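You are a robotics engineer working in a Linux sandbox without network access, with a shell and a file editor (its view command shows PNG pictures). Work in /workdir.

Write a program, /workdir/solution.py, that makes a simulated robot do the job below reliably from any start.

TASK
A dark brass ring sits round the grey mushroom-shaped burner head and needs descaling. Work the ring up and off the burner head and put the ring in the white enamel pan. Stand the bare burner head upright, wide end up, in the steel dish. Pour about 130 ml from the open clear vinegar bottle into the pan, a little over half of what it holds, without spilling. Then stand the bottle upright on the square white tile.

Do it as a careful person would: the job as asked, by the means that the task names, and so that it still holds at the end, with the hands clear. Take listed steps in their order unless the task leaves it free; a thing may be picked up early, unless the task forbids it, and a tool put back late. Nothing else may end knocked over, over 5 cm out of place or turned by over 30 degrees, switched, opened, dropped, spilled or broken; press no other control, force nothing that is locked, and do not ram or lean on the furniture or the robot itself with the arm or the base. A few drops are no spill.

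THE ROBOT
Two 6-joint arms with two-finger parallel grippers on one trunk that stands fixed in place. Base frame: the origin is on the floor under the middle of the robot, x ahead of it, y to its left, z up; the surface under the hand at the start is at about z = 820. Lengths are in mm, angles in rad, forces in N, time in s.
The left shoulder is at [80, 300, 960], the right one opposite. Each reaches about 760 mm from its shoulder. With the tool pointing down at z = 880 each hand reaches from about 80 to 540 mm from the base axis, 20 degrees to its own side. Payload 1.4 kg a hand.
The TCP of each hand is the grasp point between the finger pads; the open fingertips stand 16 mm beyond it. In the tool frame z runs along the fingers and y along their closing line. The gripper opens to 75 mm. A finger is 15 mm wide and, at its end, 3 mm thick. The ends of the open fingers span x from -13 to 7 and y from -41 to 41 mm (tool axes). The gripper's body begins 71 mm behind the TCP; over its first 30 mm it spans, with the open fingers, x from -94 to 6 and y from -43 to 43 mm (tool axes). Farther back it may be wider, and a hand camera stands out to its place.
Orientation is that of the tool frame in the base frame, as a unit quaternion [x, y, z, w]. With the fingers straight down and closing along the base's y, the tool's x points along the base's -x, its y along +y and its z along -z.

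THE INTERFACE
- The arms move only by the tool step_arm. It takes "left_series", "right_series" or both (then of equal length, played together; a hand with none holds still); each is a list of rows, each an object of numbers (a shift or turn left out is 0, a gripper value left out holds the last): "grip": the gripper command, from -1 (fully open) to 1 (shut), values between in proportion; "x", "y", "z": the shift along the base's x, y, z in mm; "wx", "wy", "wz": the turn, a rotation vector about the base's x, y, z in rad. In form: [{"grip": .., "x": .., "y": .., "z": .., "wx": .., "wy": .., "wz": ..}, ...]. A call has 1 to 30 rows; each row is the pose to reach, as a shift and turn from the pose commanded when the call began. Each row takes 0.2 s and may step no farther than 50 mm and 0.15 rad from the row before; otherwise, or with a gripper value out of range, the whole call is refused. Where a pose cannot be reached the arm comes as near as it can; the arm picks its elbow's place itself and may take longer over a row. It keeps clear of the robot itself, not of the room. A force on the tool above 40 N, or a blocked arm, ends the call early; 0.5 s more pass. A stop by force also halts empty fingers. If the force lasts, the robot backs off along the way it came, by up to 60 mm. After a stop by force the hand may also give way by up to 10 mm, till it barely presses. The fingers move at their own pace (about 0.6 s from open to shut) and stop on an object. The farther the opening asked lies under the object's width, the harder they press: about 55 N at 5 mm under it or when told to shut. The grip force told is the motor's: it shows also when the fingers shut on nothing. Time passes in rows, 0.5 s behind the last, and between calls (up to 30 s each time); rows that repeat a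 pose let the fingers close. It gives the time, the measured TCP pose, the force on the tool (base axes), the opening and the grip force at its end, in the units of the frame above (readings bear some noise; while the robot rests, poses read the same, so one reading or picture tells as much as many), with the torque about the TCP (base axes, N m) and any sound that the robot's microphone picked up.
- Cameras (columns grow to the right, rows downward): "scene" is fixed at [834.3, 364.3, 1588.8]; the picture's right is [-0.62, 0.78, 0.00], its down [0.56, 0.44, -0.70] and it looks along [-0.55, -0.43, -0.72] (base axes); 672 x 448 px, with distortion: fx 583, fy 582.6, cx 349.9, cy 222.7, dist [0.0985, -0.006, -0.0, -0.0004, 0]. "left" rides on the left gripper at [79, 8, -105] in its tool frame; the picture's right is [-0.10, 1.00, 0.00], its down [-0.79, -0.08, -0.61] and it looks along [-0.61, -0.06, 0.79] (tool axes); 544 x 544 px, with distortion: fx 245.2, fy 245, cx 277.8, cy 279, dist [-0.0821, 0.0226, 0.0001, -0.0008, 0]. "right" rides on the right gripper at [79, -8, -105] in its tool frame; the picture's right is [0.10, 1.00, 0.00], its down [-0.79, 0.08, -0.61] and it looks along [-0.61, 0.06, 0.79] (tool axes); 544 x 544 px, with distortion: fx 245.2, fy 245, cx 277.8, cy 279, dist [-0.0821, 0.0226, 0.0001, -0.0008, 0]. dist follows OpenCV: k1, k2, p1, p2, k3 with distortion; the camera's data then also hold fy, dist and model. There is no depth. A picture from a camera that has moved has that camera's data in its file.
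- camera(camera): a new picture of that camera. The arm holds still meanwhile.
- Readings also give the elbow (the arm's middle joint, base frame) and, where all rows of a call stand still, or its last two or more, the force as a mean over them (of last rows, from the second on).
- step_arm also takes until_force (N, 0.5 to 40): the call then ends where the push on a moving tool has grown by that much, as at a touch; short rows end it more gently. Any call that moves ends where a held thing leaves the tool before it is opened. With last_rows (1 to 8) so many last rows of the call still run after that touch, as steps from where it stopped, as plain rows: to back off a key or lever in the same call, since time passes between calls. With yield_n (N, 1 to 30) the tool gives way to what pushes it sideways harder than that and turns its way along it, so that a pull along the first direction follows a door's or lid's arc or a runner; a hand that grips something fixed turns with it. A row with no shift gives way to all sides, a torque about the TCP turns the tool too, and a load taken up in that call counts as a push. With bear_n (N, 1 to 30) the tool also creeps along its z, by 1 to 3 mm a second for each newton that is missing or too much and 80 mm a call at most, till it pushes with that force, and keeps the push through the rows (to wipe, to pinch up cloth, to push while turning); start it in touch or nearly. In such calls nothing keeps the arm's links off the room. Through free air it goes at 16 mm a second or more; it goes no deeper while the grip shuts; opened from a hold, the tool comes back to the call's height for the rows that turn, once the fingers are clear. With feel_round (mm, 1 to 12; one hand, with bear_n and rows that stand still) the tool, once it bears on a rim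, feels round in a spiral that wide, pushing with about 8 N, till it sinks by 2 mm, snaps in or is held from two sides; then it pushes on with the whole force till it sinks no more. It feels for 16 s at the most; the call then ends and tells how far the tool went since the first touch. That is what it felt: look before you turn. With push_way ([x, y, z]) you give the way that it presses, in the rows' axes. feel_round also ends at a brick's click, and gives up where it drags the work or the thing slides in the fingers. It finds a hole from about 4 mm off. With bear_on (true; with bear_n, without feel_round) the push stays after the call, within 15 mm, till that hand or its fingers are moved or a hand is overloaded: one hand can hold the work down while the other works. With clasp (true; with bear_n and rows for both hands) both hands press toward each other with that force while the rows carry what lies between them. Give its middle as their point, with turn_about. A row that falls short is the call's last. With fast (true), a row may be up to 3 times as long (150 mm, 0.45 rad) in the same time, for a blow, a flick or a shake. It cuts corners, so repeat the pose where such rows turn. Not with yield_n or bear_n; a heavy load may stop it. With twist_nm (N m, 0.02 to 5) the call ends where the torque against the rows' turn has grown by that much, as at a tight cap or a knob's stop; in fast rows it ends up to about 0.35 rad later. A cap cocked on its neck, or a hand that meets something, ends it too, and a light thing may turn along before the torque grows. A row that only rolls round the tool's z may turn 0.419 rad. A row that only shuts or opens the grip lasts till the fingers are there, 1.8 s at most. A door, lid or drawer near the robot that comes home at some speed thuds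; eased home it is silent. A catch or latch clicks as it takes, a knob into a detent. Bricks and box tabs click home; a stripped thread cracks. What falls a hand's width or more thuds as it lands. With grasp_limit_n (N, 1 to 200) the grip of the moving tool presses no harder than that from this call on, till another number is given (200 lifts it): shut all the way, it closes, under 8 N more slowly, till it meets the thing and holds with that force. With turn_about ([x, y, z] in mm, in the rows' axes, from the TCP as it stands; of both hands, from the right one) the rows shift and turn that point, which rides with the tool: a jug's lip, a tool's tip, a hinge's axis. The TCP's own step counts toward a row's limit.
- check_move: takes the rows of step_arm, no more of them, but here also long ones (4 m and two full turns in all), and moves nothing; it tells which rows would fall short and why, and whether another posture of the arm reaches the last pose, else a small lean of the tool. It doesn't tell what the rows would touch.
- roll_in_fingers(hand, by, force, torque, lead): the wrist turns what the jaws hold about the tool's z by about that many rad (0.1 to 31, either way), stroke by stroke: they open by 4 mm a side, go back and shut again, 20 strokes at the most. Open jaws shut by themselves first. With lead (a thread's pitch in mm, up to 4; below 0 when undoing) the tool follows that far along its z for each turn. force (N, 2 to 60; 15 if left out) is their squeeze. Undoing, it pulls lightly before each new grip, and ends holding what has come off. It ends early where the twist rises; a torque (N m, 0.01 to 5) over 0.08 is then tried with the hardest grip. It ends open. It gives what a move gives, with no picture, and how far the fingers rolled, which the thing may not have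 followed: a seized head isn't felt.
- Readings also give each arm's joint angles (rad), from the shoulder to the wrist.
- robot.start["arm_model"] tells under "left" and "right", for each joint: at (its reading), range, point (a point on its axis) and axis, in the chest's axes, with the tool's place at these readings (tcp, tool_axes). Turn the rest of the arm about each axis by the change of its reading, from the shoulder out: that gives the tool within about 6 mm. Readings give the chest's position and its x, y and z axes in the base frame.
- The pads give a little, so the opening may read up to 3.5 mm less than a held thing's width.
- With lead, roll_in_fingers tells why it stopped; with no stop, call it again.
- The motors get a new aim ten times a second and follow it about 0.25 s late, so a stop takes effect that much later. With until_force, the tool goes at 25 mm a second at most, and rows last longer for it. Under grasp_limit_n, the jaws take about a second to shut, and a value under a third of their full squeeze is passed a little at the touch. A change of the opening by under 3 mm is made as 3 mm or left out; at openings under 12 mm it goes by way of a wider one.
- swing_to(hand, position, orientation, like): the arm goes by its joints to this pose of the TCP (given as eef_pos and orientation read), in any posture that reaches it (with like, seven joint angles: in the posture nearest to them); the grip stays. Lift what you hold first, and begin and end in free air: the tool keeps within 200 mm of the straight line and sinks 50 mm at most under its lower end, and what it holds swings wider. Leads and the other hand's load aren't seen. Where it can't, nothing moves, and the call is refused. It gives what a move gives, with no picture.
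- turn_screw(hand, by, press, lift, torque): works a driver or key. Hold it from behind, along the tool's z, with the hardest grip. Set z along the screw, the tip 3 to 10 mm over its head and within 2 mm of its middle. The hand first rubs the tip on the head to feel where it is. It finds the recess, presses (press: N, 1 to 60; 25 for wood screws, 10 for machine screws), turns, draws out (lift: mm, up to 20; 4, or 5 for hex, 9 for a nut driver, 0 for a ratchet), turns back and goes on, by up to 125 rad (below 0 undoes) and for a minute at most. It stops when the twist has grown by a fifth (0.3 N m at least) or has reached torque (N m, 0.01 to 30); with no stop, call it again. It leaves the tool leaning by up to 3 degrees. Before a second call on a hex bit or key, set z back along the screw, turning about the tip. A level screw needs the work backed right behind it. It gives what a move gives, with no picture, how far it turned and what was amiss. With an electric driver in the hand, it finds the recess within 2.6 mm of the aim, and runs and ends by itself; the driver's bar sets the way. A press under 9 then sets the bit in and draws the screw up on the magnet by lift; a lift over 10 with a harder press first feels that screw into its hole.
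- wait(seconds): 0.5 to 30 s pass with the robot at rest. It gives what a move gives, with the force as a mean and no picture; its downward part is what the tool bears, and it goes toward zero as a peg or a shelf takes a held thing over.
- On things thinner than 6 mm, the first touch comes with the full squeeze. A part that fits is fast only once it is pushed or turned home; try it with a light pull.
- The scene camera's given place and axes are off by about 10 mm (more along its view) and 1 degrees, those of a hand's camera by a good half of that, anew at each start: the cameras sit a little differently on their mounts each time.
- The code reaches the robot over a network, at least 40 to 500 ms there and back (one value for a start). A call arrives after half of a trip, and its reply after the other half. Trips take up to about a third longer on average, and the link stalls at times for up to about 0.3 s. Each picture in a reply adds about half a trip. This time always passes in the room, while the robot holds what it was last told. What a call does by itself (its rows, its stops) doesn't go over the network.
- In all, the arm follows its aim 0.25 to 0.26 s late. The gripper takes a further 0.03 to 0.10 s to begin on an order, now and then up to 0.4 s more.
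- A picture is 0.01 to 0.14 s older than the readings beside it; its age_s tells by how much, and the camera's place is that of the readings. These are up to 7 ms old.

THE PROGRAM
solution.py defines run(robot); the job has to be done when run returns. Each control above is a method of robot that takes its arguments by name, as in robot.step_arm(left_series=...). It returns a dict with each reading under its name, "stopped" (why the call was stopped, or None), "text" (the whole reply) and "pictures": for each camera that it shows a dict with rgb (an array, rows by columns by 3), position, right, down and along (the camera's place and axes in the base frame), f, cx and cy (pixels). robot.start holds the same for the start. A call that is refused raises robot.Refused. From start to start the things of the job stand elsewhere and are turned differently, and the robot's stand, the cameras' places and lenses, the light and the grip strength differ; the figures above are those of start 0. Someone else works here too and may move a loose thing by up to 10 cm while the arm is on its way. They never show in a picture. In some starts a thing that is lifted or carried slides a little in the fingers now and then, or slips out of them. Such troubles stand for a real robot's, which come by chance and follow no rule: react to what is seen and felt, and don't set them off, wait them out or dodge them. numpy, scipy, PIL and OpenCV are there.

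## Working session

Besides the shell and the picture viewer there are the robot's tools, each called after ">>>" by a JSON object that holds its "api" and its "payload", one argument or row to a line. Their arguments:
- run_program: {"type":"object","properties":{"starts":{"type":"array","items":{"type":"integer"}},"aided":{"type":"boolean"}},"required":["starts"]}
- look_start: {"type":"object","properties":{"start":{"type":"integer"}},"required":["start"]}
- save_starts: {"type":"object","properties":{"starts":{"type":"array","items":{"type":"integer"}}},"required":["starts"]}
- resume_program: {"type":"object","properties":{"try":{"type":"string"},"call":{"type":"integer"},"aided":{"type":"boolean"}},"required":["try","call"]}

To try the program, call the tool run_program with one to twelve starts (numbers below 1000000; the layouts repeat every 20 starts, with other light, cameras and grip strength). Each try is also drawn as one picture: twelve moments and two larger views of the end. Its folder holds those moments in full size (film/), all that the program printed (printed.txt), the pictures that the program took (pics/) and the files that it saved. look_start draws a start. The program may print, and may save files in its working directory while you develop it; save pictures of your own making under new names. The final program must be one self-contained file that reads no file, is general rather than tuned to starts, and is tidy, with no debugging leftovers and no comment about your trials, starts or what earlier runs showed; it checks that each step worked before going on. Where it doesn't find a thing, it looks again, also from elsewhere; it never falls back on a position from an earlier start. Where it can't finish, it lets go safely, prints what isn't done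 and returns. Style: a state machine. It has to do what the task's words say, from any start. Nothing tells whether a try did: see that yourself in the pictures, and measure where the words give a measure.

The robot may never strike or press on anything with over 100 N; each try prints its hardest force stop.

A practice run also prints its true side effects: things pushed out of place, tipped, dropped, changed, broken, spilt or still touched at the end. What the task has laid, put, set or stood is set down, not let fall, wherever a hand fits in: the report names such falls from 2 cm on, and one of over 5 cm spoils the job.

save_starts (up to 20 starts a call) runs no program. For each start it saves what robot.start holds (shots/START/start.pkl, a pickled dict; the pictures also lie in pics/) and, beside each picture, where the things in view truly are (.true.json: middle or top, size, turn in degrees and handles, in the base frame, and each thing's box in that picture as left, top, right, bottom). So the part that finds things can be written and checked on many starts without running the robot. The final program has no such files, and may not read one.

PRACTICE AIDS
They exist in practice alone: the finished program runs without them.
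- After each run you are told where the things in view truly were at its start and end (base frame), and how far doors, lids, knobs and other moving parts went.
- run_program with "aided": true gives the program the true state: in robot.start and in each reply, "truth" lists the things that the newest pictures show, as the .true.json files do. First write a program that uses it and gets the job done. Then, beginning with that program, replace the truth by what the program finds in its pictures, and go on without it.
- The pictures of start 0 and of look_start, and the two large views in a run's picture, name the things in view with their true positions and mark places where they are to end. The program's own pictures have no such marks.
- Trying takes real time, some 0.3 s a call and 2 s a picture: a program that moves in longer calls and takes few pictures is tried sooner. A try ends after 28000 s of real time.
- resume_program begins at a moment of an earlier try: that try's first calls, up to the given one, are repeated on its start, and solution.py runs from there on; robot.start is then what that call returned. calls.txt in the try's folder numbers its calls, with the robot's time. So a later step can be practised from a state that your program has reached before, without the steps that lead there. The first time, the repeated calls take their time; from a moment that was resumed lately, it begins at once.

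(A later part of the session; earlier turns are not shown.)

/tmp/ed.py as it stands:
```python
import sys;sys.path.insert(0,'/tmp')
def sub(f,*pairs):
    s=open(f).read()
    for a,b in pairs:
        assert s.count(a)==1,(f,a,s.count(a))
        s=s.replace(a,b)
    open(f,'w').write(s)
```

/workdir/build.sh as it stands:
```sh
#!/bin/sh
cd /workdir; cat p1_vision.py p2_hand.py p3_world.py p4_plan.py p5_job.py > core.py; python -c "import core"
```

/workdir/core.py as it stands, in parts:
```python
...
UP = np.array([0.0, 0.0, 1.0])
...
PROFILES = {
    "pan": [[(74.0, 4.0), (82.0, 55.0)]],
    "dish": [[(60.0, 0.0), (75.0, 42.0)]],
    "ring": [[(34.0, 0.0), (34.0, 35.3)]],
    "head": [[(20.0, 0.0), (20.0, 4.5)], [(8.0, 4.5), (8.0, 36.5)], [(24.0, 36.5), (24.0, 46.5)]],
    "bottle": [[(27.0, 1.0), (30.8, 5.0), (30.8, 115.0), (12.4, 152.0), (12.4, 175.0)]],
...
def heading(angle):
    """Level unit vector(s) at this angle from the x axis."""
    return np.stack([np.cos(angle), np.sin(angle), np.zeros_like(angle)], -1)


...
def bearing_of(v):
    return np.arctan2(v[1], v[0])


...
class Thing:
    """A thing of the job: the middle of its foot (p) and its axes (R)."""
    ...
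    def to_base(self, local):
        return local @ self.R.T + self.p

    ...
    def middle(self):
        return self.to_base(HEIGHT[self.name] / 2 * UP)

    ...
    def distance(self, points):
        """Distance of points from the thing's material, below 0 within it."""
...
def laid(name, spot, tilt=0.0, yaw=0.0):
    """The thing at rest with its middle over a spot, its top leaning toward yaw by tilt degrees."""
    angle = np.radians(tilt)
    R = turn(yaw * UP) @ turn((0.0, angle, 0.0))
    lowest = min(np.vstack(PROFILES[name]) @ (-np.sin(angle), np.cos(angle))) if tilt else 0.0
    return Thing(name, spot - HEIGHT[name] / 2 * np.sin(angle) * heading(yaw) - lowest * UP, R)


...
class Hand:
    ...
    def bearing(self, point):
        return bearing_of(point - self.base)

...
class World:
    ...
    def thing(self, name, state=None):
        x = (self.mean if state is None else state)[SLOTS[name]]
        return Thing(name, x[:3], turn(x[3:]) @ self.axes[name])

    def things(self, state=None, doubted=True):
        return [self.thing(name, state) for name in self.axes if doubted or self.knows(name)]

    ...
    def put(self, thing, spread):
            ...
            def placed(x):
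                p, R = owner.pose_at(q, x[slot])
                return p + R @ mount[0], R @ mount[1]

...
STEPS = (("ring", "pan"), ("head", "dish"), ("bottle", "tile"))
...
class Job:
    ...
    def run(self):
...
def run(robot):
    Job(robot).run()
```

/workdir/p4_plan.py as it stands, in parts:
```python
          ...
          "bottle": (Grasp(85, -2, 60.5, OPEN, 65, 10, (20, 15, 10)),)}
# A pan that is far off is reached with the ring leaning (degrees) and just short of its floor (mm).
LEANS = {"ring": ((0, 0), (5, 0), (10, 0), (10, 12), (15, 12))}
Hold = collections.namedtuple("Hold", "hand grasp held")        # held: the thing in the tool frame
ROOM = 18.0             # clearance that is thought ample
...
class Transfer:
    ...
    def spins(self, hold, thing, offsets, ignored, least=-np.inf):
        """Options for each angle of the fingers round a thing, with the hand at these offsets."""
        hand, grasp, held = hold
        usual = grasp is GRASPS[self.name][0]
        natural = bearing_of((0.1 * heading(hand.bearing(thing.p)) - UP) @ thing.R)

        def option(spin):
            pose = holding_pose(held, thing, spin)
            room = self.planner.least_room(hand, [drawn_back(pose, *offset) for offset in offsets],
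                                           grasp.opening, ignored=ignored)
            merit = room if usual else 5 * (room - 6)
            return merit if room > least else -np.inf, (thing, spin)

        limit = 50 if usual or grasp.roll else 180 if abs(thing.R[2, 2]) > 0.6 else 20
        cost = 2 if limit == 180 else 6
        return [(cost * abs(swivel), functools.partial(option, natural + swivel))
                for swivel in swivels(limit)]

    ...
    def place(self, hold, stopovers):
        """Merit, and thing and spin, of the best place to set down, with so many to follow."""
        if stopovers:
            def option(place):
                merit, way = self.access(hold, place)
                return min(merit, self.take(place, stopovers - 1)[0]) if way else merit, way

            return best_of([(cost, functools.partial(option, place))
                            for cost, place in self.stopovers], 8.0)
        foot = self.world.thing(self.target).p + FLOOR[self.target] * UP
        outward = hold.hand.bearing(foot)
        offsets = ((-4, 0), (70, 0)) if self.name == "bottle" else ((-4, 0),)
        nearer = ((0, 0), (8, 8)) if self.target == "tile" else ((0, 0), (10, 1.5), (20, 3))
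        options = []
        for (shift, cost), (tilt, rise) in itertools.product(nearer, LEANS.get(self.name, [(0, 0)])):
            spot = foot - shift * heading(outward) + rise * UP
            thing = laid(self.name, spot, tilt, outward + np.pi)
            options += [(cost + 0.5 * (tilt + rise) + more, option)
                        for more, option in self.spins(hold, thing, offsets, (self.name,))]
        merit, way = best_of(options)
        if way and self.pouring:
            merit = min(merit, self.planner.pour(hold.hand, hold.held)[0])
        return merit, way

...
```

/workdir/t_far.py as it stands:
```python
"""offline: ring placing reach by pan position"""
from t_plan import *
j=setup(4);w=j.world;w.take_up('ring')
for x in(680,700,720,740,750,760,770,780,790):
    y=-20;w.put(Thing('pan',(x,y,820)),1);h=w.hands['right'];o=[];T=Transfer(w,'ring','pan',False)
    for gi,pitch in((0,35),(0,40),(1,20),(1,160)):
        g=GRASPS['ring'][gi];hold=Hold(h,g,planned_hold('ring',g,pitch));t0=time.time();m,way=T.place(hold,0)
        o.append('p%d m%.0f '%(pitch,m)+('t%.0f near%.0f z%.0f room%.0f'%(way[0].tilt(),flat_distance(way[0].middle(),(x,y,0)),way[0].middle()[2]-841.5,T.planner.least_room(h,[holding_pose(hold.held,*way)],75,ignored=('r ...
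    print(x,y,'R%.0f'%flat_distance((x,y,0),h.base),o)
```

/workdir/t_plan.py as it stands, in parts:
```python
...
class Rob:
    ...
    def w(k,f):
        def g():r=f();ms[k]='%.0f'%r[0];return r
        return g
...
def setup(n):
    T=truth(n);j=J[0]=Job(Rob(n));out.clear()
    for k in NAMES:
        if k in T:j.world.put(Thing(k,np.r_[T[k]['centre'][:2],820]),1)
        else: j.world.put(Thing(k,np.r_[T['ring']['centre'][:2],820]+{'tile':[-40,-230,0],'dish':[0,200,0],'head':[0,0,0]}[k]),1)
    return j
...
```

```bash
cd /workdir; cat > /tmp/e3.py <<'EOF'
import sys;sys.path.insert(0,'/tmp')
from ed import sub
sub('p4_plan.py',
("""# A pan that is far off is reached with the ring leaning (degrees) and just short of its floor (mm).
LEANS = {"ring": ((0, 0), (5, 0), (10, 0), (10, 12), (15, 12))}
""","""# Ways to reach a target that is far off, each with its cost: the thing is set down nearer than
# the middle, and the ring leaning by some degrees, at worst let go just over the pan's floor.
NEARER = {"pan": ((0, 0), (10, 1.5), (20, 3), (30, 5)), "dish": ((0, 0), (10, 1.5), (20, 3)),
          "tile": ((0, 0), (8, 8))}
LEANS = {"pan": ((0, 0, 0), (5, 0, 2.5), (10, 12, 8), (15, 20, 11)), "dish": ((0, 0, 0),),
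         "tile": ((0, 0, 0),)}
"""),
("""        nearer = ((0, 0), (8, 8)) if self.target == "tile" else ((0, 0), (10, 1.5), (20, 3))
        options = []
        for (shift, cost), (tilt, rise) in itertools.product(nearer, LEANS.get(self.name, [(0, 0)])):
""","""        options = []
        for (shift, cost), (tilt, rise, extra) in itertools.product(NEARER[self.target],
                                                                    LEANS[self.target]):
"""),
("""            options += [(cost + 0.5 * (tilt + rise) + more, option)
""","""            options += [(cost + extra + more, option)
"""),
("""        natural = bearing_of((0.1 * heading(hand.bearing(thing.p)) - UP) @ thing.R)
""","""        outward = heading(hand.bearing(thing.p))
        natural = bearing_of((outward if usual else 0.1 * outward - UP) @ thing.R)
"""))
EOF
python /tmp/e3.py && ./build.sh && python t_far.py | cut -c1-110; cat > t_wall.py <<'EOF'
"""offline: head lying against the dish's or pan's wall"""
from t_plan import *
core.STEPS=STEPS[:2]
rng=np.random.default_rng(int(sys.argv[1]));bad=0
for k in range(int(sys.argv[2])):
    n=rng.integers(20);j=setup(n);w=j.world;w.ring_lifted=True;j.dose.done=True
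    b=w.thing('head').p;w.put(Thing('ring',w.thing('pan').p+4*UP),1);j.placed.add('ring')
    while 1:
        o=w.thing(rng.choice(['dish','dish','pan']));a=bearing_of(b-o.p)+rng.uniform(-1,1);yaw=rng.uniform(0,7);r=130
        def dist(t):
            P=t.to_base(np.vstack([r*heading(np.arange(24)*np.pi/12)+z*UP for r,z in np.vstack(PROFILES['head'])]))
            return min(o.distance(P).min() for o in w.things() if o.name!='head')
        t=laid('head',o.p+r*heading(a),84,yaw)
        if dist(t)<1:continue
        while dist(t)>.5:r-=.5;t=laid('head',o.p+r*heading(a),84,yaw)
        break
    w.put(t,1);j.begin=j.choose;t0=time.time();j.run();fail=any('head at' in o for o in out);bad+=fail
    print(n,o.name,t.middle()[:2].round(),'rel%.0f'%np.degrees((yaw-a+np.pi)%(2*np.pi)-np.pi),*[o for o in out if 'Not' not in o][:6],'%.0fs'%(time.time()-t0),flush=True)
print('failed',bad)
EOF
(timeout 500 python t_wall.py 1 14 > /tmp/m1.txt 2>&1 &  timeout 500 python t_wall.py 2 14 > /tmp/m2.txt 2>&1; wait); cat /tmp/m1.txt /tmp/m2.txt | cut -c1-170
```

```text
680 -20 R680 ['p35 m4 t0 near0 z0 room3', 'p40 m8 t0 near0 z0 room7', 'p20 m-18 ', 'p160 m-18 ']
700 -20 R699 ['p35 m4 t0 near0 z0 room3', 'p40 m6 t10 near0 z18 room13', 'p20 m-18 ', 'p160 m-18 ']
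720 -20 R717 ['p35 m-2 t5 near0 z3 room1', 'p40 m6 t10 near0 z18 room13', 'p20 m-18 ', 'p160 m-18 ']
740 -20 R736 ['p35 m-6 t5 near20 z3 room-1', 'p40 m1 t15 near10 z28 room13', 'p20 m-18 ', 'p160 m-18 ']
750 -20 R745 ['p35 m-8 t10 near20 z18 room3', 'p40 m-1 t15 near20 z28 room12', 'p20 m-18 ', 'p160 m-18 ']
760 -20 R754 ['p35 m-11 t15 near10 z28 room1', 'p40 m-6 t15 near30 z28 room9', 'p20 m-18 ', 'p160 m-18 ']
770 -20 R763 ['p35 m-13 t15 near20 z28 room1', 'p40 m-18 ', 'p20 m-18 ', 'p160 m-18 ']
780 -20 R773 ['p35 m-15 t15 near30 z28 room1', 'p40 m-18 ', 'p20 m-18 ', 'p160 m-18 ']
790 -20 R782 ['p35 m-18 ', 'p40 m-18 ', 'p20 m-18 ', 'p160 m-18 ']
9 dish [583.   2.] rel71 NOGRASP -18,-18,-18,-18 <approach: no hand can bring the head to the dish> NOGRASP -18,-18,-18,-18 <approach: no hand can bring the head to the d
16 pan [528.  42.] rel7 | h l g1 p125 (sw17) m-18,15 -> goal m16 0s
5 pan [572.  21.] rel46 | h r g1 p125 (sw7) m-18,-10,13 -> 466,107 t0 m-18,15 | h l g0 p50 (sw-10) m15 -> goal m18 1s
1 pan [549. -52.] rel-96 | h r g3 p-0 (sw13) m-18,-18,-15,-15 -> 468,-23 t84 m-18,14 | h l g1 p125 (sw-13) m-18,15 -> goal m16 5s
6 dish [452. 159.] rel-56 | h l g1 p125 (sw9) m-18,-13,-13,-13 -> goal m16 1s
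9 dish [492. -67.] rel-75 | h r g3 p151 (sw92) m-18,-18,0 -> 503,-93 t84 m-18,13 | h r g1 p125 (sw19) m-18,14 -> goal m16 5s
2 pan [572. -80.] rel53 NOGRASP -18,-18,-18,-18 <approach: no hand can bring the head to the dish> NOGRASP -18,-18,-18,-18 <approach: no hand can bring the head to the di
5 dish [514. 126.] rel-178 | h l g2 p180 (sw44) m-18,-18,2 -> 478,99 t84 m-18,5 | h l g1 p45 (sw81) m-18,13 -> goal m18 19s
6 pan [522.  48.] rel-140 | h l g2 p180 (sw35) m-18,-18,2 -> 423,102 t84 m-18,5 | h l g1 p125 (sw-53) m-18,10 -> goal m16 21s
8 pan [574. -40.] rel-155 | h l g2 p-45 (sw56) m-18,-18,1 -> 510,-99 t84 m-18,2 | h r g1 p35 (sw49) m-18,12 -> goal m18 15s
9 pan [ 601. -164.] rel-19 | h r g1 p125 (sw9) m-18,14 -> goal m16 0s
5 pan [591. -49.] rel-154 NOGRASP -18,-18,-18,-18 <approach: no hand can bring the head to the dish> NOGRASP -18,-18,-18,-18 <approach: no hand can bring the head to the 
10 dish [531.  93.] rel21 NOGRASP -18,-18,-18,-18 <approach: no hand can bring the head to the dish> NOGRASP -18,-18,-18,-18 <approach: no hand can bring the head to the 
16 pan [545. -59.] rel-142 NOGRASP -18,-18,-18,-18 <approach: no hand can bring the head to the dish> NOGRASP -18,-18,-18,-18 <approach: no hand can bring the head to the
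failed 5
16 dish [432.  92.] rel63 | h l g3 p-0 (sw-0) m-18,-18,-4,-4 -> 441,-57 t84 m-18,13 | h r g1 p45 (sw-52) m-18,14 -> goal m17 <carry: the right hand has no free way> -> go
9 dish [553. -58.] rel-14 | h r g1 p160 (sw37) m-18,-18,-16,-16 -> 503,-93 t84 m-18,13 | h r g1 p125 (sw19) m-18,14 -> goal m16 2s
19 dish [372.  97.] rel-109 | h l g3 p-0 (sw60) m-18,-18,11 -> 406,-95 t84 m-18,11 | h r g1 p45 (sw-52) m-18,14 -> goal m18 20s
4 dish [597. 104.] rel161 NOGRASP -18,-18,-18,-18 <approach: no hand can bring the head to the dish> NOGRASP -18,-18,-18,-18 <approach: no hand can bring the head to the 
14 dish [509.  52.] rel-134 NOGRASP -18,-18,-18,-18 <approach: no hand can bring the head to the dish> NOGRASP -18,-18,-18,-18 <approach: no hand can bring the head to th
4 dish [542. 148.] rel-77 | h l g3 p151 (sw82) m-18,-18,4 -> 507,161 t84 m-18,12 | h l g1 p45 (sw81) m-18,13 -> goal m18 2s
7 dish [485.  49.] rel-28 | h r g1 p135 (sw72) m-18,-18,-14,-14 -> 389,-49 t0 m-18,16 | h r g0 p50 (sw20) m15 -> goal m18 2s
10 pan [564. -77.] rel-44 | h l g1 p125 (sw41) m-18,15 -> goal m16 1s
6 dish [452. 165.] rel-173 | h l g2 p180 (sw23) m-18,-18,2 -> 423,102 t84 m-18,5 | h l g1 p125 (sw-53) m-18,10 -> goal m16 21s
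13 dish [551.  53.] rel-35 | h r g1 p135 (sw19) m-18,-10,15 -> 490,23 t0 m-18,16 | h l g0 p50 (sw10) m17 -> goal m18 1s
8 dish [559.  44.] rel108 | h r g3 p151 (sw45) m-18,-18,-1,-1 -> 510,-99 t84 m-18,11 | h r g1 p35 (sw49) m-18,12 -> goal m18 18s
17 pan [536.  10.] rel-111 | h l g2 p-45 (sw69) m-18,-18,-0,-0 -> 440,22 t84 m-18,1 | h r g1 p45 (sw52) m-18,14 -> goal m18 20s
10 dish [568. 136.] rel-90 | h l g3 p151 (sw-30) m-18,-18,8 -> 435,87 t84 m-18,12 | h l g1 p45 (sw80) m-18,13 -> goal m18 1s
7 dish [413. -12.] rel155 | h r g2 p-45 (sw38) m-18,-18,-2,3 -> 371,-66 t84 m-18,-5,11 | h r g3 p-0 (sw0) m-18,-18,12 -> 407,-32 t84 m-18,13 | h r g1 p125 (sw5) m-18,14 -
failed 3
```

```bash
cd /workdir; ls; wc -l p*.py core.py solution.py; cat p4_plan.py
```

```text
__pycache__
ana1.py
ana10.py
ana11.py
ana12.py
ana13.py
ana14.py
ana15.py
ana16.py
ana17.py
ana2.py
ana3.py
ana4.py
ana5.py
ana6.py
ana7.py
ana8.py
ana9.py
build.sh
calls.py
core.py
crops.py
dev.py
dev_drop.py
dev_main.py
dev_pour.py
dev_weigh.py
devwrap.py
holds.py
jumps.py
kin.py
layouts.py
levels.py
levels2.py
levels3.py
mont.py
old
old_core.py
p1_vision.py
p2_hand.py
p3_world.py
p4_plan.py
p5_job.py
pics
pourdata.py
rec.py
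runs
shots
solution.py
start0
story.py
summ.py
t_fall.py
t_fallen.py
t_false.py
t_far.py
t_move.py
t_plan.py
t_plan2.py
t_pour.py
t_scene.py
t_search.py
t_tmp.py
t_wall.py
t_watch.py
t_why.py
tr.py
v
vis.py
   523 p1_vision.py
   243 p2_hand.py
   224 p3_world.py
   338 p4_plan.py
   421 p5_job.py
    21 pourdata.py
  1749 core.py
  1725 solution.py
  5244 total


# -------------------------------------------------------------------------------- planning

# A way to take a thing: height of the grip over its foot, how far beyond the TCP that point lies,
# the thing's width there, the opening, from how far back and up the hand moves in, the pitches
# of the fingers against the thing's foot (over 90: the camera on top) and their roll, in degrees.
# The first way is the usual one; the others reach down to a thing that has fallen.
Grasp = collections.namedtuple("Grasp", "height beyond width opening back up pitches roll",
                               defaults=(0,))
ANY_PITCH = (45, 135, 55, 125, 35, 145, 20, 160, 6, 174)
GRASPS = {"ring": (Grasp(26, 7, 67.5, OPEN, 55, 10, (50, 55, 45, 40, 35)),
                   Grasp(26, 7, 67.5, OPEN, 0, 55, ANY_PITCH),
                   Grasp(17.6, 30, 34, 52, 0, 40, (0, 180), roll=90)),
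          "head": (Grasp(33, 2, 46.5, OPEN, 50, 10, (50, 55, 60, 45, 40, 35)),
                   Grasp(41.5, 5, 46.5, 56, 0, 45, ANY_PITCH),
                   Grasp(2, 6, 39, 48, 0, 40, (-35, -145, -45, -135, -20, -160, 0, 180)),
                   Grasp(25, 10, 48.5, 63, 0, 40, (0, 180), roll=90)),
          "bottle": (Grasp(85, -2, 60.5, OPEN, 65, 10, (20, 15, 10)),)}
# Ways to reach a target that is far off, each with its cost: the thing is set down nearer than
# the middle, and the ring leaning by some degrees, at worst let go just over the pan's floor.
NEARER = {"pan": ((0, 0), (10, 1.5), (20, 3), (30, 5)), "dish": ((0, 0), (10, 1.5), (20, 3)),
          "tile": ((0, 0), (8, 8))}
LEANS = {"pan": ((0, 0, 0), (5, 0, 2.5), (10, 12, 8), (15, 20, 11)), "dish": ((0, 0, 0),),
         "tile": ((0, 0, 0),)}
Hold = collections.namedtuple("Hold", "hand grasp held")        # held: the thing in the tool frame
ROOM = 18.0             # clearance that is thought ample
TOUCH = 2.5             # clearance under which a thin wall may run through a finger
HOPELESS = -18.0        # merit (clearance less the cost of an awkward way) that rules a way out
# Places to look from, as for Hand.station. An idle hand is parked at the first.
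LOOKOUTS = ((320, 15, 1060, 55, 12), (400, 28, 1070, 45, 0), (420, 0, 1060, 48, 5),
            (330, 30, 1080, 50, 25))
CLUTTER = 75.0          # height over the table that the tipped bottle keeps


def swivels(limit):
    return np.radians(np.arange(-limit, limit + 1, 10))


def planned_hold(name, grasp, pitch):
    """The thing in the tool frame as it should lie after a grasp at this pitch."""
    R = tool_axes(0.0, np.radians(pitch)) @ turn(np.radians(grasp.roll) * UP)
    return Thing(name, R.T @ (-grasp.height * UP) + [0, 0, grasp.beyond], R.T)


def holding_pose(held, thing, spin):
    """The tool's pose that lays the held thing on this one, the fingers at this angle round it."""
    axis = held.R[:, 2]
    ahead = unit(UP - axis[2] * axis)
    R = thing.R @ turn(spin * UP) @ np.array([ahead, np.cross(axis, ahead), axis])
    return thing.p - R @ held.p, R


def shifted(pose, back=0.0, up=0.0):
    """The pose moved level against the way the fingers point, and up."""
    p, R = pose
    return p - back * heading(bearing_of(R[:, 2])) + up * UP, R


def drawn_back(pose, back, up):
    """The pose shifted so that neither finger comes nearer to what lies between them."""
    p, R = shifted(pose, back)
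    return p + up * unit(UP - R[2, 1] * R[:, 1]), R


def within_reach(hand, pose):
    """The pose, with the fingers raised toward the level as far as is needed to reach it."""
    p, R = pose
    outward = hand.bearing(p)
    for bearing, angle in itertools.product((bearing_of(R[:, 2]), outward), np.arange(0, 19, 3)):
        eased = turn(-np.radians(angle) * heading(bearing + np.pi / 2)) @ R
        if hand.reaches((p + 6 * heading(outward), eased)):
            return p, eased
    return pose


def pouring_pose(hand, held, pan, way, tilt):
    """The tool's pose that holds the bottle at this tilt with its mouth over the pan."""
    bearing, twist, rise, nearer = way
    nearer *= np.interp(np.degrees(tilt), (0, 65), (2.5, 1.0))
    R = turn(hand.sign * tilt * heading(bearing))
    z = max(CLUTTER + HEIGHT["bottle"] * R[2, 2] + RADIUS["bottle"] * np.sin(tilt),
            112 + rise + 125 * R[2, 2])
    mouth = (pan.p + 12 * hand.sign * heading(bearing + np.pi / 2)
             - nearer * heading(hand.bearing(pan.p)) + z * UP)
    bottle = Thing("bottle", mouth - HEIGHT["bottle"] * R[:, 2], R)
    return holding_pose(held, bottle, bearing - hand.sign * twist)


def best_of(options, enough=ROOM):
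    """Of (cost, function that gives a clearance and a result): the best merit and its result."""
    best = HOPELESS, None
    for cost, option in sorted(options, key=lambda pair: pair[0]):
        if best[0] >= min(enough, ROOM - cost):
            break
        room, result = option()
        if min(room, ROOM) - cost > best[0]:
            best = min(room, ROOM) - cost, result
    return best


class Planner:
    """Chooses poses and ways that keep a hand clear of the things and of the other arm."""

    def __init__(self, world, ahead=False):
        self.world = world
        self.ahead = ahead      # whether it plans for later, when the other hand is parked

    def room(self, hand, poses, width, held=None, ignored=()):
        """The clearance at each of the poses, or None if one of them is out of reach."""
        joints = list(itertools.takewhile(lambda q: q is not None, map(hand.joints, poses)))
        if len(joints) < len(poses):
            return None
        other = self.world.other(hand)
        other_q = other.joints(other.station(*LOOKOUTS[0])) if self.ahead else other.q
        other_points, other_radii = self.solid(
            other, other.balls(other.width, None if self.ahead else other.held),
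            other.pose_at(other_q, other.error), other_q)
        things = [thing for thing in self.world.things() if thing.name not in ignored]
        balls, rooms = hand.balls(width, held), []
        for pose, q in zip(poses, joints):
            points, radii = self.solid(hand, balls, pose, q)
            to_other = (cdist(points, other_points) - other_radii).min(1) - 15
            distances = [points[:, 2] - TABLE, to_other, *(t.distance(points) for t in things)]
            rooms.append((np.min(distances, 0) - radii).min())
        return np.array(rooms)

    def least_room(self, hand, poses, width, held=None, ignored=()):
        if not all(map(hand.reaches, poses)):
            return -np.inf
        return self.room(hand, poses, width, held, ignored).min()

    @staticmethod
    def solid(hand, balls, pose, q):
        links = hand.link_points(q)
        return (np.vstack([balls[0] @ pose[1].T + pose[0], links]),
                np.r_[balls[1], np.full(len(links), LINK_RADIUS)])

    def pour(self, hand, held):
        """Merit and way of the best pour, the way None if there is none.

        A way is the bearing of the tipping axis, the twist of the hand about the bottle, and how
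        much higher and nearer to the arm than usual the mouth is held.
        """
        pan = self.world.thing("pan")
        outward = hand.bearing(pan.p)

        def option(*way):
            poses = [pouring_pose(hand, held, pan, way, tilt)
                     for tilt in np.radians((0, 20, 40, 60, 75, 85, 92, 100))]
            farther = poses[-2][0] + 8 * heading(outward), poses[-2][1]
            width = 2 * RADIUS["bottle"]
            return self.least_room(hand, [farther, *poses], width, held, ("bottle",)), way

        ways = itertools.product(swivels(50), np.radians((20, 10, 0)), (0, 12, 24), (0, 15, 30))
        merit, way = best_of((6 * abs(swivel) - twist + 0.2 * (rise + nearer),
                              functools.partial(option, outward + swivel, twist, rise, nearer))
                             for swivel, twist, rise, nearer in ways)
        return (merit, way) if merit > -5 else (HOPELESS, None)

    def watch(self, hand):
        """Waypoints to where this hand's camera looks into the pan, or None."""
        middle = self.world.thing("pan").p + 25 * UP

        def option(bearing, distance, slope, pitch):
            R = tool_axes(bearing, pitch)
            eye = middle + distance * (np.sin(slope) * UP - np.cos(slope) * heading(bearing))
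            pose = eye - R @ hand.mount[0], R
            room = self.least_room(hand, [pose], hand.width) - 15
            way = room > 0 and self.route(hand, pose)
            return room if way else -np.inf, way

        ways = itertools.product(swivels(50), (260, 290, 320, 360, 400),
                                 np.radians(((44, 54), (38, 48), (38, 43))))
        return best_of(
            (3 * abs(swivel) + 0.03 * distance - 10 * pitch,
             functools.partial(option, hand.bearing(middle) + swivel, distance, slope, pitch))
            for swivel, distance, (slope, pitch) in ways)[1]

    def route(self, hand, goal):
        """Waypoints from where the hand is to the goal, or None."""
        start, q = hand.pose(), hand.joints(goal)
        if q is None:
            return None
        middle = between(start, goal, 0.5)
        if gap(start, goal)[1] > 1:
            middle = middle[0], hand.pose_at((hand.q + q) / 2, hand.error)[1]
        options = [[goal]]
        low, high = sorted((start[0][2], goal[0][2]))
        for level, pull in itertools.product((low, *(high + np.array([0, 35, 70, 110, 150]))),
                                             (0, 70, 140, 210)):
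            pulled = middle[0] - pull * heading(hand.bearing(middle[0])), middle[1]
            over = [shifted(pose, up=level - pose[0][2]) for pose in (start, pulled, goal)]
            options += [[over[1], goal], [*over, goal]] + [[over[0], over[2], goal]] * (not pull)
        options.sort(key=lambda way: sum(gap(a, b)[0] + 30 for a, b in zip([start] + way, way)))
        best = -10.0, None
        for way in options:
            way = [within_reach(hand, pose) for pose in way[:-1]] + [goal]
            poses = [between(a, b, share) for a, b in zip([start] + way, way)
                     for share in np.linspace(0, 1, 2 + int(span(a, b) / 20))]
            rooms = self.room(hand, poses, hand.width, hand.held)
            if rooms is None:
                continue
            points = np.array([p for p, _ in poses])
            needed = (rooms[[0, -1]] - 2 + 0.2 * cdist(points, points[[0, -1]])).min(1)
            merit = (rooms - np.minimum(needed, ROOM)).min()
            if merit > best[0]:
                best = merit, way
            if merit >= 0:
                break
        return best[1]


class Transfer:
    """The search for grasps, and if need be stopovers, that stand one thing on its target."""

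    def __init__(self, world, name, target, pouring):
        self.world, self.name, self.target = world, name, target
        self.pouring = pouring          # whether the last grasp has to serve for pouring too
        self.planner = Planner(world, ahead=True)
        across = 5.0 if name == "bottle" else 1.0       # cost of a target on the other hand's side
        self.holds = [(0.4 * rank + across * (hand.sign * self.world.thing(target).p[1] < 0),
                       Hold(hand, grasp, planned_hold(name, grasp, pitch)))
                      for grasp in GRASPS[name] for rank, pitch in enumerate(grasp.pitches)
                      for hand in self.world.hands.values()]
        self.stopovers = self.free_places()
        self.counts = range(3 if name in ON_SIDE else 2)        # of stopovers that may be made
        self.access, self.take, self.place = map(functools.lru_cache(None),
                                                 (self.access, self.take, self.place))

    def free_places(self):
        """(Cost, thing) for places between the other things, near the robot, where it can rest."""
        others = [thing for thing in self.world.things() if thing.name != self.name]
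        xs, ys, _ = np.transpose([other.p for other in others])
        spots = [np.array([x, y, TABLE]) for x in min(xs) + np.array([0, 50])
                 for y in np.arange(min(ys), max(ys), 30)]
        for other in others:
            room = RADIUS[other.name] + RADIUS[self.name] + 25
            spots = [spot for spot in spots if flat_distance(spot, other.p) > room]
        places = []
        for hand in self.world.hands.values():
            nearest = heapq.nsmallest(3, spots, functools.partial(flat_distance, hand.base))
            for rank, spot in enumerate(nearest):
                places.append((rank, laid(self.name, spot)))
                if self.name in ON_SIDE:
                    yaws = hand.bearing(spot) + np.radians((90, -90, 60, -60, 120, -120))
                    places += [(rank + 1, laid(self.name, spot, ON_SIDE[self.name], yaw))
                               for yaw in yaws]
        return places

    def spins(self, hold, thing, offsets, ignored, least=-np.inf):
        """Options for each angle of the fingers round a thing, with the hand at these offsets."""
        hand, grasp, held = hold
        usual = grasp is GRASPS[self.name][0]
        outward = heading(hand.bearing(thing.p))
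        natural = bearing_of((outward if usual else 0.1 * outward - UP) @ thing.R)

        def option(spin):
            pose = holding_pose(held, thing, spin)
            room = self.planner.least_room(hand, [drawn_back(pose, *offset) for offset in offsets],
                                           grasp.opening, ignored=ignored)
            merit = room if usual else 5 * (room - 6)
            return merit if room > least else -np.inf, (thing, spin)

        limit = 50 if usual or grasp.roll else 180 if abs(thing.R[2, 2]) > 0.6 else 20
        cost = 2 if limit == 180 else 6
        return [(cost * abs(swivel), functools.partial(option, natural + swivel))
                for swivel in swivels(limit)]

    def access(self, hold, thing):
        """Merit, and thing and spin, of the best way to get the fingers round a thing at rest."""
        back, up = hold.grasp.back, hold.grasp.up
        if back and not thing.stands():
            return HOPELESS, None
        ignored = ("ring", "head") if self.name == "ring" and self.world.ringed() else (self.name,)
        offsets = *spaced([(back, up), (0, 0)], 8.0), (-0.15 * back, 0), (0, 25)
        return best_of(self.spins(hold, thing, offsets, ignored, TOUCH))

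    def take(self, thing, stopovers, any_grasp=True):
        """Merit, and hold and spin, of the best way to take a thing for so many stopovers."""
        def option(hold):
            merit, way = self.access(hold, thing)
            if way is None:
                return merit, None
            return min(merit, self.place(hold, stopovers)[0]), (hold, way[1])

        options = [(cost, functools.partial(option, hold)) for cost, hold in self.holds
                   if any_grasp or hold.grasp is GRASPS[self.name][0]]
        return best_of(options, 10.0 if any_grasp else ROOM)

    def place(self, hold, stopovers):
        """Merit, and thing and spin, of the best place to set down, with so many to follow."""
        if stopovers:
            def option(place):
                merit, way = self.access(hold, place)
                return min(merit, self.take(place, stopovers - 1)[0]) if way else merit, way

            return best_of([(cost, functools.partial(option, place))
                            for cost, place in self.stopovers], 8.0)
        foot = self.world.thing(self.target).p + FLOOR[self.target] * UP
        outward = hold.hand.bearing(foot)
        offsets = ((-4, 0), (70, 0)) if self.name == "bottle" else ((-4, 0),)
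        options = []
        for (shift, cost), (tilt, rise, extra) in itertools.product(NEARER[self.target],
                                                                    LEANS[self.target]):
            spot = foot - shift * heading(outward) + rise * UP
            thing = laid(self.name, spot, tilt, outward + np.pi)
            options += [(cost + extra + more, option)
                        for more, option in self.spins(hold, thing, offsets, (self.name,))]
        merit, way = best_of(options)
        if way and self.pouring:
            merit = min(merit, self.planner.pour(hold.hand, hold.held)[0])
        return merit, way

    @staticmethod
    def plainest(searches, demands=(0.0, HOPELESS / 2, HOPELESS)):
        """The first clear way that one of the searches finds, else a tight one, or None."""
        for needed in demands:
            for search_way in searches:
                merit, way = search_way()
                if merit > needed:
                    return way
        return None

    def first_grasp(self, only_if_easy):
        """The hold and spin to take the thing with, or None."""
        thing = self.world.thing(self.name)
        searches = [functools.partial(self.take, thing, 0, False),
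                    *(functools.partial(self.take, thing, count) for count in self.counts)]
        return self.plainest(searches[:3], (7.0,)) if only_if_easy else self.plainest(searches)

    def next_place(self, hold):
        """Where to set the held thing down, and the spin, or None."""
        return self.plainest([functools.partial(self.place, hold, count) for count in self.counts])

    def any_place(self, hold):
        return best_of((cost, functools.partial(self.access, hold, place))
                       for cost, place in self.stopovers)[1]
```

```bash
cd /workdir; cat p5_job.py
```

```text
# --------------------------------------------------------------------------------- pouring

WANTED = 130.0          # ml
FLOW = 14.0             # ml that leave the bottle for each further degree of tilt
ONSET = 83.3            # degrees of tilt at which a bottle of the nominal fill begins to pour
DRY_TILT = 68.0         # degrees of tilt at which it is far from pouring
FILL_SPREAD, GAUGE_SPREAD = 20.0, 12.0      # ml
# How far the brass seems to begin above its dry foot (mm), and the volume in the pan (ml).
GAUGE = ((0.0, 1.0, 2.6, 3.7, 4.8, 9.3, 14.0), (0.0, 50.0, 78.0, 105.0, 130.0, 208.0, 290.0))


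def brass_level(view, ring):
    """Height over the ring's foot from which its far inner wall shows as brass, or None."""
    heights = np.arange(-8, 28, 0.25)
    around = heading(bearing_of(ring.p - view.p) + np.radians(np.arange(-36, 37, 1.5)))
    colour = view.sample(view.project(ring.p + 33 * around + heights[:, None, None] * UP))
    yellow = np.median((colour[..., :2].mean(2) - colour[..., 2]) / (colour.mean(2) + 0.05), 1)
    low, brass = np.argmin(yellow[heights < 16]), np.median(yellow[heights > 16])
    if brass - yellow[low] < 0.1:
        return None
    half = (brass + yellow[low]) / 2
    k = low + np.argmax(yellow[low:] > half)
    return np.interp(half, yellow[k - 1:k + 1], heights[k - 1:k + 1])


class Dose:
    """How much has been poured, from the bottle's tilt and from the pool's depth at the ring."""

    def __init__(self):
        self.tilt = DRY_TILT    # the greatest tilt so far, in degrees
        self.dry_level = None
        self.onsets = []        # what each sight of the pool says about the onset
        self.done = False

    def note(self, tilt, level):
        self.tilt = max(self.tilt, tilt)
        if level is None or self.dry_level is None:
            return
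        seen = np.interp(level - self.dry_level, *GAUGE)
        if max(seen, self.volume()) > 65:
            self.onsets.append(self.tilt - seen / FLOW)

    def onset(self):
        if not self.onsets:
            return ONSET
        trust = FILL_SPREAD ** 2 / (FILL_SPREAD ** 2 + GAUGE_SPREAD ** 2)
        return ONSET + trust * np.clip(np.mean(self.onsets[-3:]) - ONSET, -6.0, 6.0)

    def volume(self):
        return FLOW * max(self.tilt - self.onset(), 0.0)

    def next_tilt(self):
        """The tilt to go to next, or None if there is enough in the pan."""
        missing = self.onset() + WANTED / FLOW - self.tilt
        if missing < 0.35:
            return None
        return self.tilt + (missing if missing < 1.6 else min(0.55 * missing, 6.0))


# ------------------------------------------------------------------------------------- job

STEPS = (("ring", "pan"), ("head", "dish"), ("bottle", "tile"))
LIFT = {"ring": 75.0, "head": 55.0, "bottle": 60.0}
WITHIN = {"pan": 50.0, "dish": 45.0, "tile": 15.0}      # how far off its middle a thing may stand
PATIENCE = 3            # times that the same trouble is borne
MOST_STATES = 200


class Job:
    """The state machine. Each state is a method that returns the next one."""

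    def __init__(self, robot):
        self.robot = robot
        self.world = World(robot)
        self.planner = Planner(self.world)
        self.dose = Dose()
        self.hand = self.world.hands["right"]       # the hand at work
        self.name, self.target = STEPS[0]           # the thing that it moves, and where to
        self.grasp = GRASPS[self.name][0]           # and how it takes it
        self.way = None                             # the planner's choice for the present move
        self.planned_for = {}                       # the things as they were at that choice
        self.planned_hold = None                    # and how the held one lay in the fingers
        self.origin = None                          # the held thing as it stood, and the spin
        self.watching = False                       # whether the free hand looks into the pan
        self.placed = set()

    def run(self):
        state, troubles = self.begin, collections.Counter()
        for count in itertools.count():
            try:
                state = state()
            except Trouble as trouble:
                print(f"{state.__name__}: {trouble}")
                troubles[state, self.name] += 1
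                if state == self.give_up:
                    state = self.report if troubles[state, self.name] > PATIENCE else state
                else:
                    state = self.give_up if troubles[state, self.name] > PATIENCE else self.recover
            if state is None:
                return
            if count > MOST_STATES and state == self.choose:
                state = self.give_up

    # ---- helpers

    def look(self):
        self.world.look(("scene", self.world.other(self.hand).side, self.hand.side))
        if self.hand.held:
            self.check_grip()
            self.world.check_hold(self.hand)

    def grips(self):
        return abs(self.hand.width - self.grasp.width) < 6

    def check_grip(self):
        if not self.grips():
            raise Trouble(f"the {self.name} is not in the fingers")

    def held_thing(self):
        return self.hand.held.moved(*self.hand.pose())

    def weight(self):
        poured = self.dose.volume() if self.name == "bottle" else 0.0
        return WEIGHT[self.name] - 0.01 * poured

    def plan(self, way):
        if way is None:
            raise Trouble(f"no hand can bring the {self.name} to the {self.target}")
        self.way = way
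        self.planned_for = {thing.name: thing for thing in self.world.things()}
        self.planned_hold = self.hand.held

    def plan_holds(self, needed):
        """Whether the needed thing is still seen, and all things are as they were planned for."""
        def same(now, then):
            return then and np.all(np.less(gap((now.p, now.R), (then.p, then.R)), (12.0, 0.3)))

        def same_hold(now, then):
            return np.linalg.norm(now.p - then.p) < 8 and now.R[:, 2] @ then.R[:, 2] > 0.997

        if self.hand.held and not same_hold(self.hand.held, self.planned_hold):
            return False
        return self.world.knows(needed) and all(
            same(thing, self.planned_for.get(thing.name)) for thing in self.world.things())

    def travel(self, hand, goal):
        waypoints = self.planner.route(hand, goal)
        if waypoints is None:
            raise Trouble(f"the {hand.side} hand has no free way")
        hand.glide(waypoints, 90.0 if hand.held else 130.0)

    def park(self, hand, lookout=0):
        goal = hand.station(*LOOKOUTS[lookout])
        if hand.held and self.name == "bottle":
            bearing = bearing_of(goal[1][:, 2])
            foot = (goal[0] + 60 * heading(bearing)) * [1, 1, 0] + (TABLE + 90) * UP
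            goal = holding_pose(hand.held, Thing("bottle", foot), bearing)
        if span(hand.pose(), goal) > 30:
            self.travel(hand, goal)

    def withdraw(self):
        """Opens the fingers and takes them off the thing that they were at."""
        hand = self.hand
        hand.open(min(max(self.grasp.opening, hand.width + 12), OPEN))
        back, up = (70, 10) if self.name == "bottle" else (0.2 * self.grasp.back, 65)
        if hand.pose()[0][2] < TABLE + 200:
            hand.glide([within_reach(hand, shifted(hand.pose(), back, up))], 40.0, 0.0)

    def is_right(self, name, target):
        """Whether a thing is seen to be where and how the job wants it."""
        if not (self.world.knows(name) and self.world.knows(target)):
            return False
        thing = self.world.thing(name)
        return (flat_distance(thing.middle(), self.world.thing(target).p) < WITHIN[target]
                and (thing.stands() or name == "ring"))

    def pouring(self):
        return self.name == "bottle" and not self.dose.done

    def needed(self):
        """The things that the next move cannot do without."""
        names = [self.target] if self.hand.held else [self.name, self.target]
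        return names + ["pan"] * self.pouring()

    def transfer(self):
        return Transfer(self.world, self.name, self.target, self.pouring())

    def grasp_pose(self):
        hold, spin = self.way
        return holding_pose(hold.held, self.world.thing(self.name), spin)

    def place_pose(self):
        place, spin = self.way
        drift = self.world.thing(self.target).p - self.planned_for[self.target].p
        return holding_pose(self.hand.held, place.shifted(drift), spin)

    def lower(self, pose):
        """Lowers the held thing until it rests at this pose of the hand."""
        self.hand.glide([shifted(pose, up=12)], 40.0)
        self.hand.settle(shifted(pose, up=10))
        self.hand.glide([shifted(pose, up=-4)], 20.0, 0.0)

    def pour_pose(self, tilt):
        pan = self.world.thing("pan")
        return pouring_pose(self.hand, self.hand.held, pan, self.way, np.radians(tilt))

    def tip_to(self, tilt, rate):
        """Tips the bottle at a rate in degrees a second; a long turn also corrects its place."""
        now, (p, R) = self.held_thing().tilt(), self.hand.pose()
        planned = self.pour_pose(now)
        shift, twist = p - planned[0], turn_vector(R @ planned[1].T)
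        poses = []
        for next_tilt in np.linspace(now, tilt, 2 + int(abs(tilt - now) / (0.2 * rate)))[1:]:
            p, R = self.pour_pose(next_tilt)
            kept = np.interp(abs(next_tilt - now), (8.0, 30.0), (1.0, 0.0))
            poses.append((p + kept * shift, turn(kept * twist) @ R))
        self.hand.follow(poses, trimmed=True)

    def bottle_is_tipped(self):
        return self.name == "bottle" and self.held_thing().tilt() > 20

    def pool_level(self):
        """Looks into the pan with the free hand: where the brass begins, if that can be told."""
        view = self.world.glance(self.world.other(self.hand).side, "pan")
        if view is None:
            raise Trouble("the pan is no longer under the bottle")
        if self.watching and self.is_right("ring", "pan") and self.world.thing("ring").stands():
            return brass_level(view, self.world.thing("ring"))
        return None

    # ---- states

    def begin(self):
        for hand in self.world.hands.values():
            raised = within_reach(hand, shifted(hand.pose(), up=80))
            hand.glide([raised, hand.station(*LOOKOUTS[0])])
        self.world.look(("scene",), ("pan", "ring"))
        return self.survey

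    def survey(self):
        """Looks from one place after another until all things that are still to move are found."""
        wanted = set(NAMES) - self.placed - {self.hand.held and self.name}
        for lookout in range(len(LOOKOUTS)):
            for hand in self.world.hands.values():
                self.park(hand, lookout)
            self.look()
            if all(map(self.world.knows, wanted)):
                break
        for name in self.needed():
            if not self.world.knows(name):
                raise Trouble(f"the {name} is not to be seen")
        return self.choose

    def choose(self):
        """Picks the first step that is not done. A thing that fell into place is set down anew."""
        if not self.hand.held:
            for self.name, self.target in STEPS:
                seen = self.world.knows(self.name) and self.world.knows(self.target)
                if seen and not self.is_right(self.name, self.target):
                    self.placed.discard(self.name)
                if self.name not in self.placed:
                    break
            else:
                return self.report
        if not all(map(self.world.knows, self.needed())):
            return self.survey
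        if not self.hand.held:
            return self.approach
        return self.bring_bottle if self.pouring() else self.carry

    def approach(self):
        """Brings the open fingers near the thing, looking twice on the way."""
        fell_in = self.name != "bottle" and self.is_right(self.name, self.target)
        way = self.transfer().first_grasp(only_if_easy=fell_in)
        if fell_in and way is None:
            self.placed.add(self.name)
            return self.choose
        self.plan(way)
        self.hand, self.grasp, _ = way[0]
        hand, back, up = self.hand, self.grasp.back, self.grasp.up
        self.park(self.world.other(hand))
        hand.open(self.grasp.opening)
        for offset in ((1.2 * back, up + 50), (back, up)):
            self.travel(hand, within_reach(hand, drawn_back(self.grasp_pose(), *offset)))
            self.look()
            if not self.plan_holds(self.name):
                return self.choose
        return self.take

    def take(self):
        hand, pose = self.hand, self.grasp_pose()
        hand.settle(drawn_back(pose, self.grasp.back, self.grasp.up))
        hand.glide([pose], 40.0)
        hand.settle(pose)
        hand.shut()
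        if not self.grips() or hand.width > self.grasp.width + 2.7:
            self.world.doubted.add(self.name)
            raise Trouble(f"the fingers did not shut on the {self.name} alone")
        hand.held, self.origin = self.way[0].held, (self.world.thing(self.name), self.way[1])
        self.world.take_up(self.name)
        return self.lift

    def lift(self):
        hand = self.hand
        goal = within_reach(hand, shifted(hand.pose(), up=LIFT[self.name]))
        hand.glide([goal], 35.0, self.weight())
        self.look()
        return self.choose

    def bring_bottle(self):
        """Brings the upright bottle to the pan, or leaves it to the other hand."""
        self.park(self.world.other(self.hand))
        way = self.planner.pour(self.hand, self.hand.held)[1]
        if way is None:
            return self.carry
        self.plan(way)
        self.travel(self.hand, self.pour_pose(0.0))
        self.look()
        return self.tip_bottle if self.plan_holds("pan") else self.choose

    def tip_bottle(self):
        """Tips the bottle to short of pouring and sets the other hand to watch the pan."""
        watcher = self.world.other(self.hand)
        self.tip_to(DRY_TILT, 12.0)
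        waypoints = self.planner.watch(watcher)
        self.watching = waypoints is not None
        if self.watching:
            watcher.glide(waypoints, 130.0)
        self.look()
        if not self.plan_holds("pan"):
            return self.right_bottle
        if self.dose.tilt == DRY_TILT:
            self.dose.dry_level = self.pool_level()
        return self.pour

    def pour(self):
        """Tips the bottle a little farther and sees what has run out."""
        tilt = self.dose.next_tilt()
        if tilt is None:
            self.dose.done = True
            return self.right_bottle
        self.tip_to(tilt, 3.0)
        self.world.read(self.robot.wait(seconds=3.5 if tilt > ONSET - 3 else 1.5))
        self.check_grip()
        self.dose.note(self.held_thing().tilt(), self.pool_level())
        return self.pour

    def right_bottle(self):
        if self.held_thing().tilt() > DRY_TILT:
            self.tip_to(DRY_TILT, 10.0)
        self.park(self.world.other(self.hand))
        self.tip_to(0.0, 14.0)
        self.hand.weight = self.weight()
        self.look()
        return self.choose

    def carry(self):
        """Brings the held thing over its target, or over a place from where to take it anew."""
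        hand = self.hand
        self.park(self.world.other(hand))
        self.plan(self.transfer().next_place(Hold(hand, self.grasp, hand.held)))
        up = HEIGHT[self.target] - FLOOR[self.target] + 22
        self.travel(hand, within_reach(hand, shifted(self.place_pose(), up=up)))
        self.look()
        return self.set_down if self.plan_holds(self.target) else self.choose

    def set_down(self):
        self.lower(self.place_pose())
        return self.release

    def release(self):
        self.world.let_go(self.held_thing(), 4.0)
        if self.is_right(self.name, self.target) and not self.pouring():
            self.placed.add(self.name)
        self.withdraw()
        self.look()
        self.park(self.hand)
        self.look()
        return self.choose

    def recover(self):
        """Gets back to a state from which the next step can be chosen."""
        hand = self.hand
        if hand.held and self.grips():
            if self.bottle_is_tipped():
                return self.right_bottle
            hand.glide([within_reach(hand, shifted(hand.pose(), up=25))], 40.0)
            self.look()
            return self.choose
        if hand.held:
            self.world.let_go(self.held_thing(), 30.0)
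            self.world.doubted.add(self.name)
        self.withdraw()
        return self.survey

    def give_up(self):
        """Sets down what is held, wherever there is room, and takes the hand away."""
        hand = self.hand
        if hand.held and self.grips():
            if self.bottle_is_tipped():
                self.tip_to(0.0, 10.0)
            way = self.transfer().any_place(Hold(hand, self.grasp, hand.held)) or self.origin
            pose = holding_pose(hand.held, *way)
            self.travel(hand, within_reach(hand, shifted(pose, up=40)))
            self.lower(pose)
        self.withdraw()
        return self.report

    def report(self):
        for name, target in STEPS:
            if not self.is_right(name, target):
                print(f"Not done, or not seen to be: the {name} at the {target}.")
        if not self.dose.done:
            print("Not done: the pouring.")
        print(f"About {self.dose.volume():.0f} ml have been poured.")


def run(robot):
    Job(robot).run()
```

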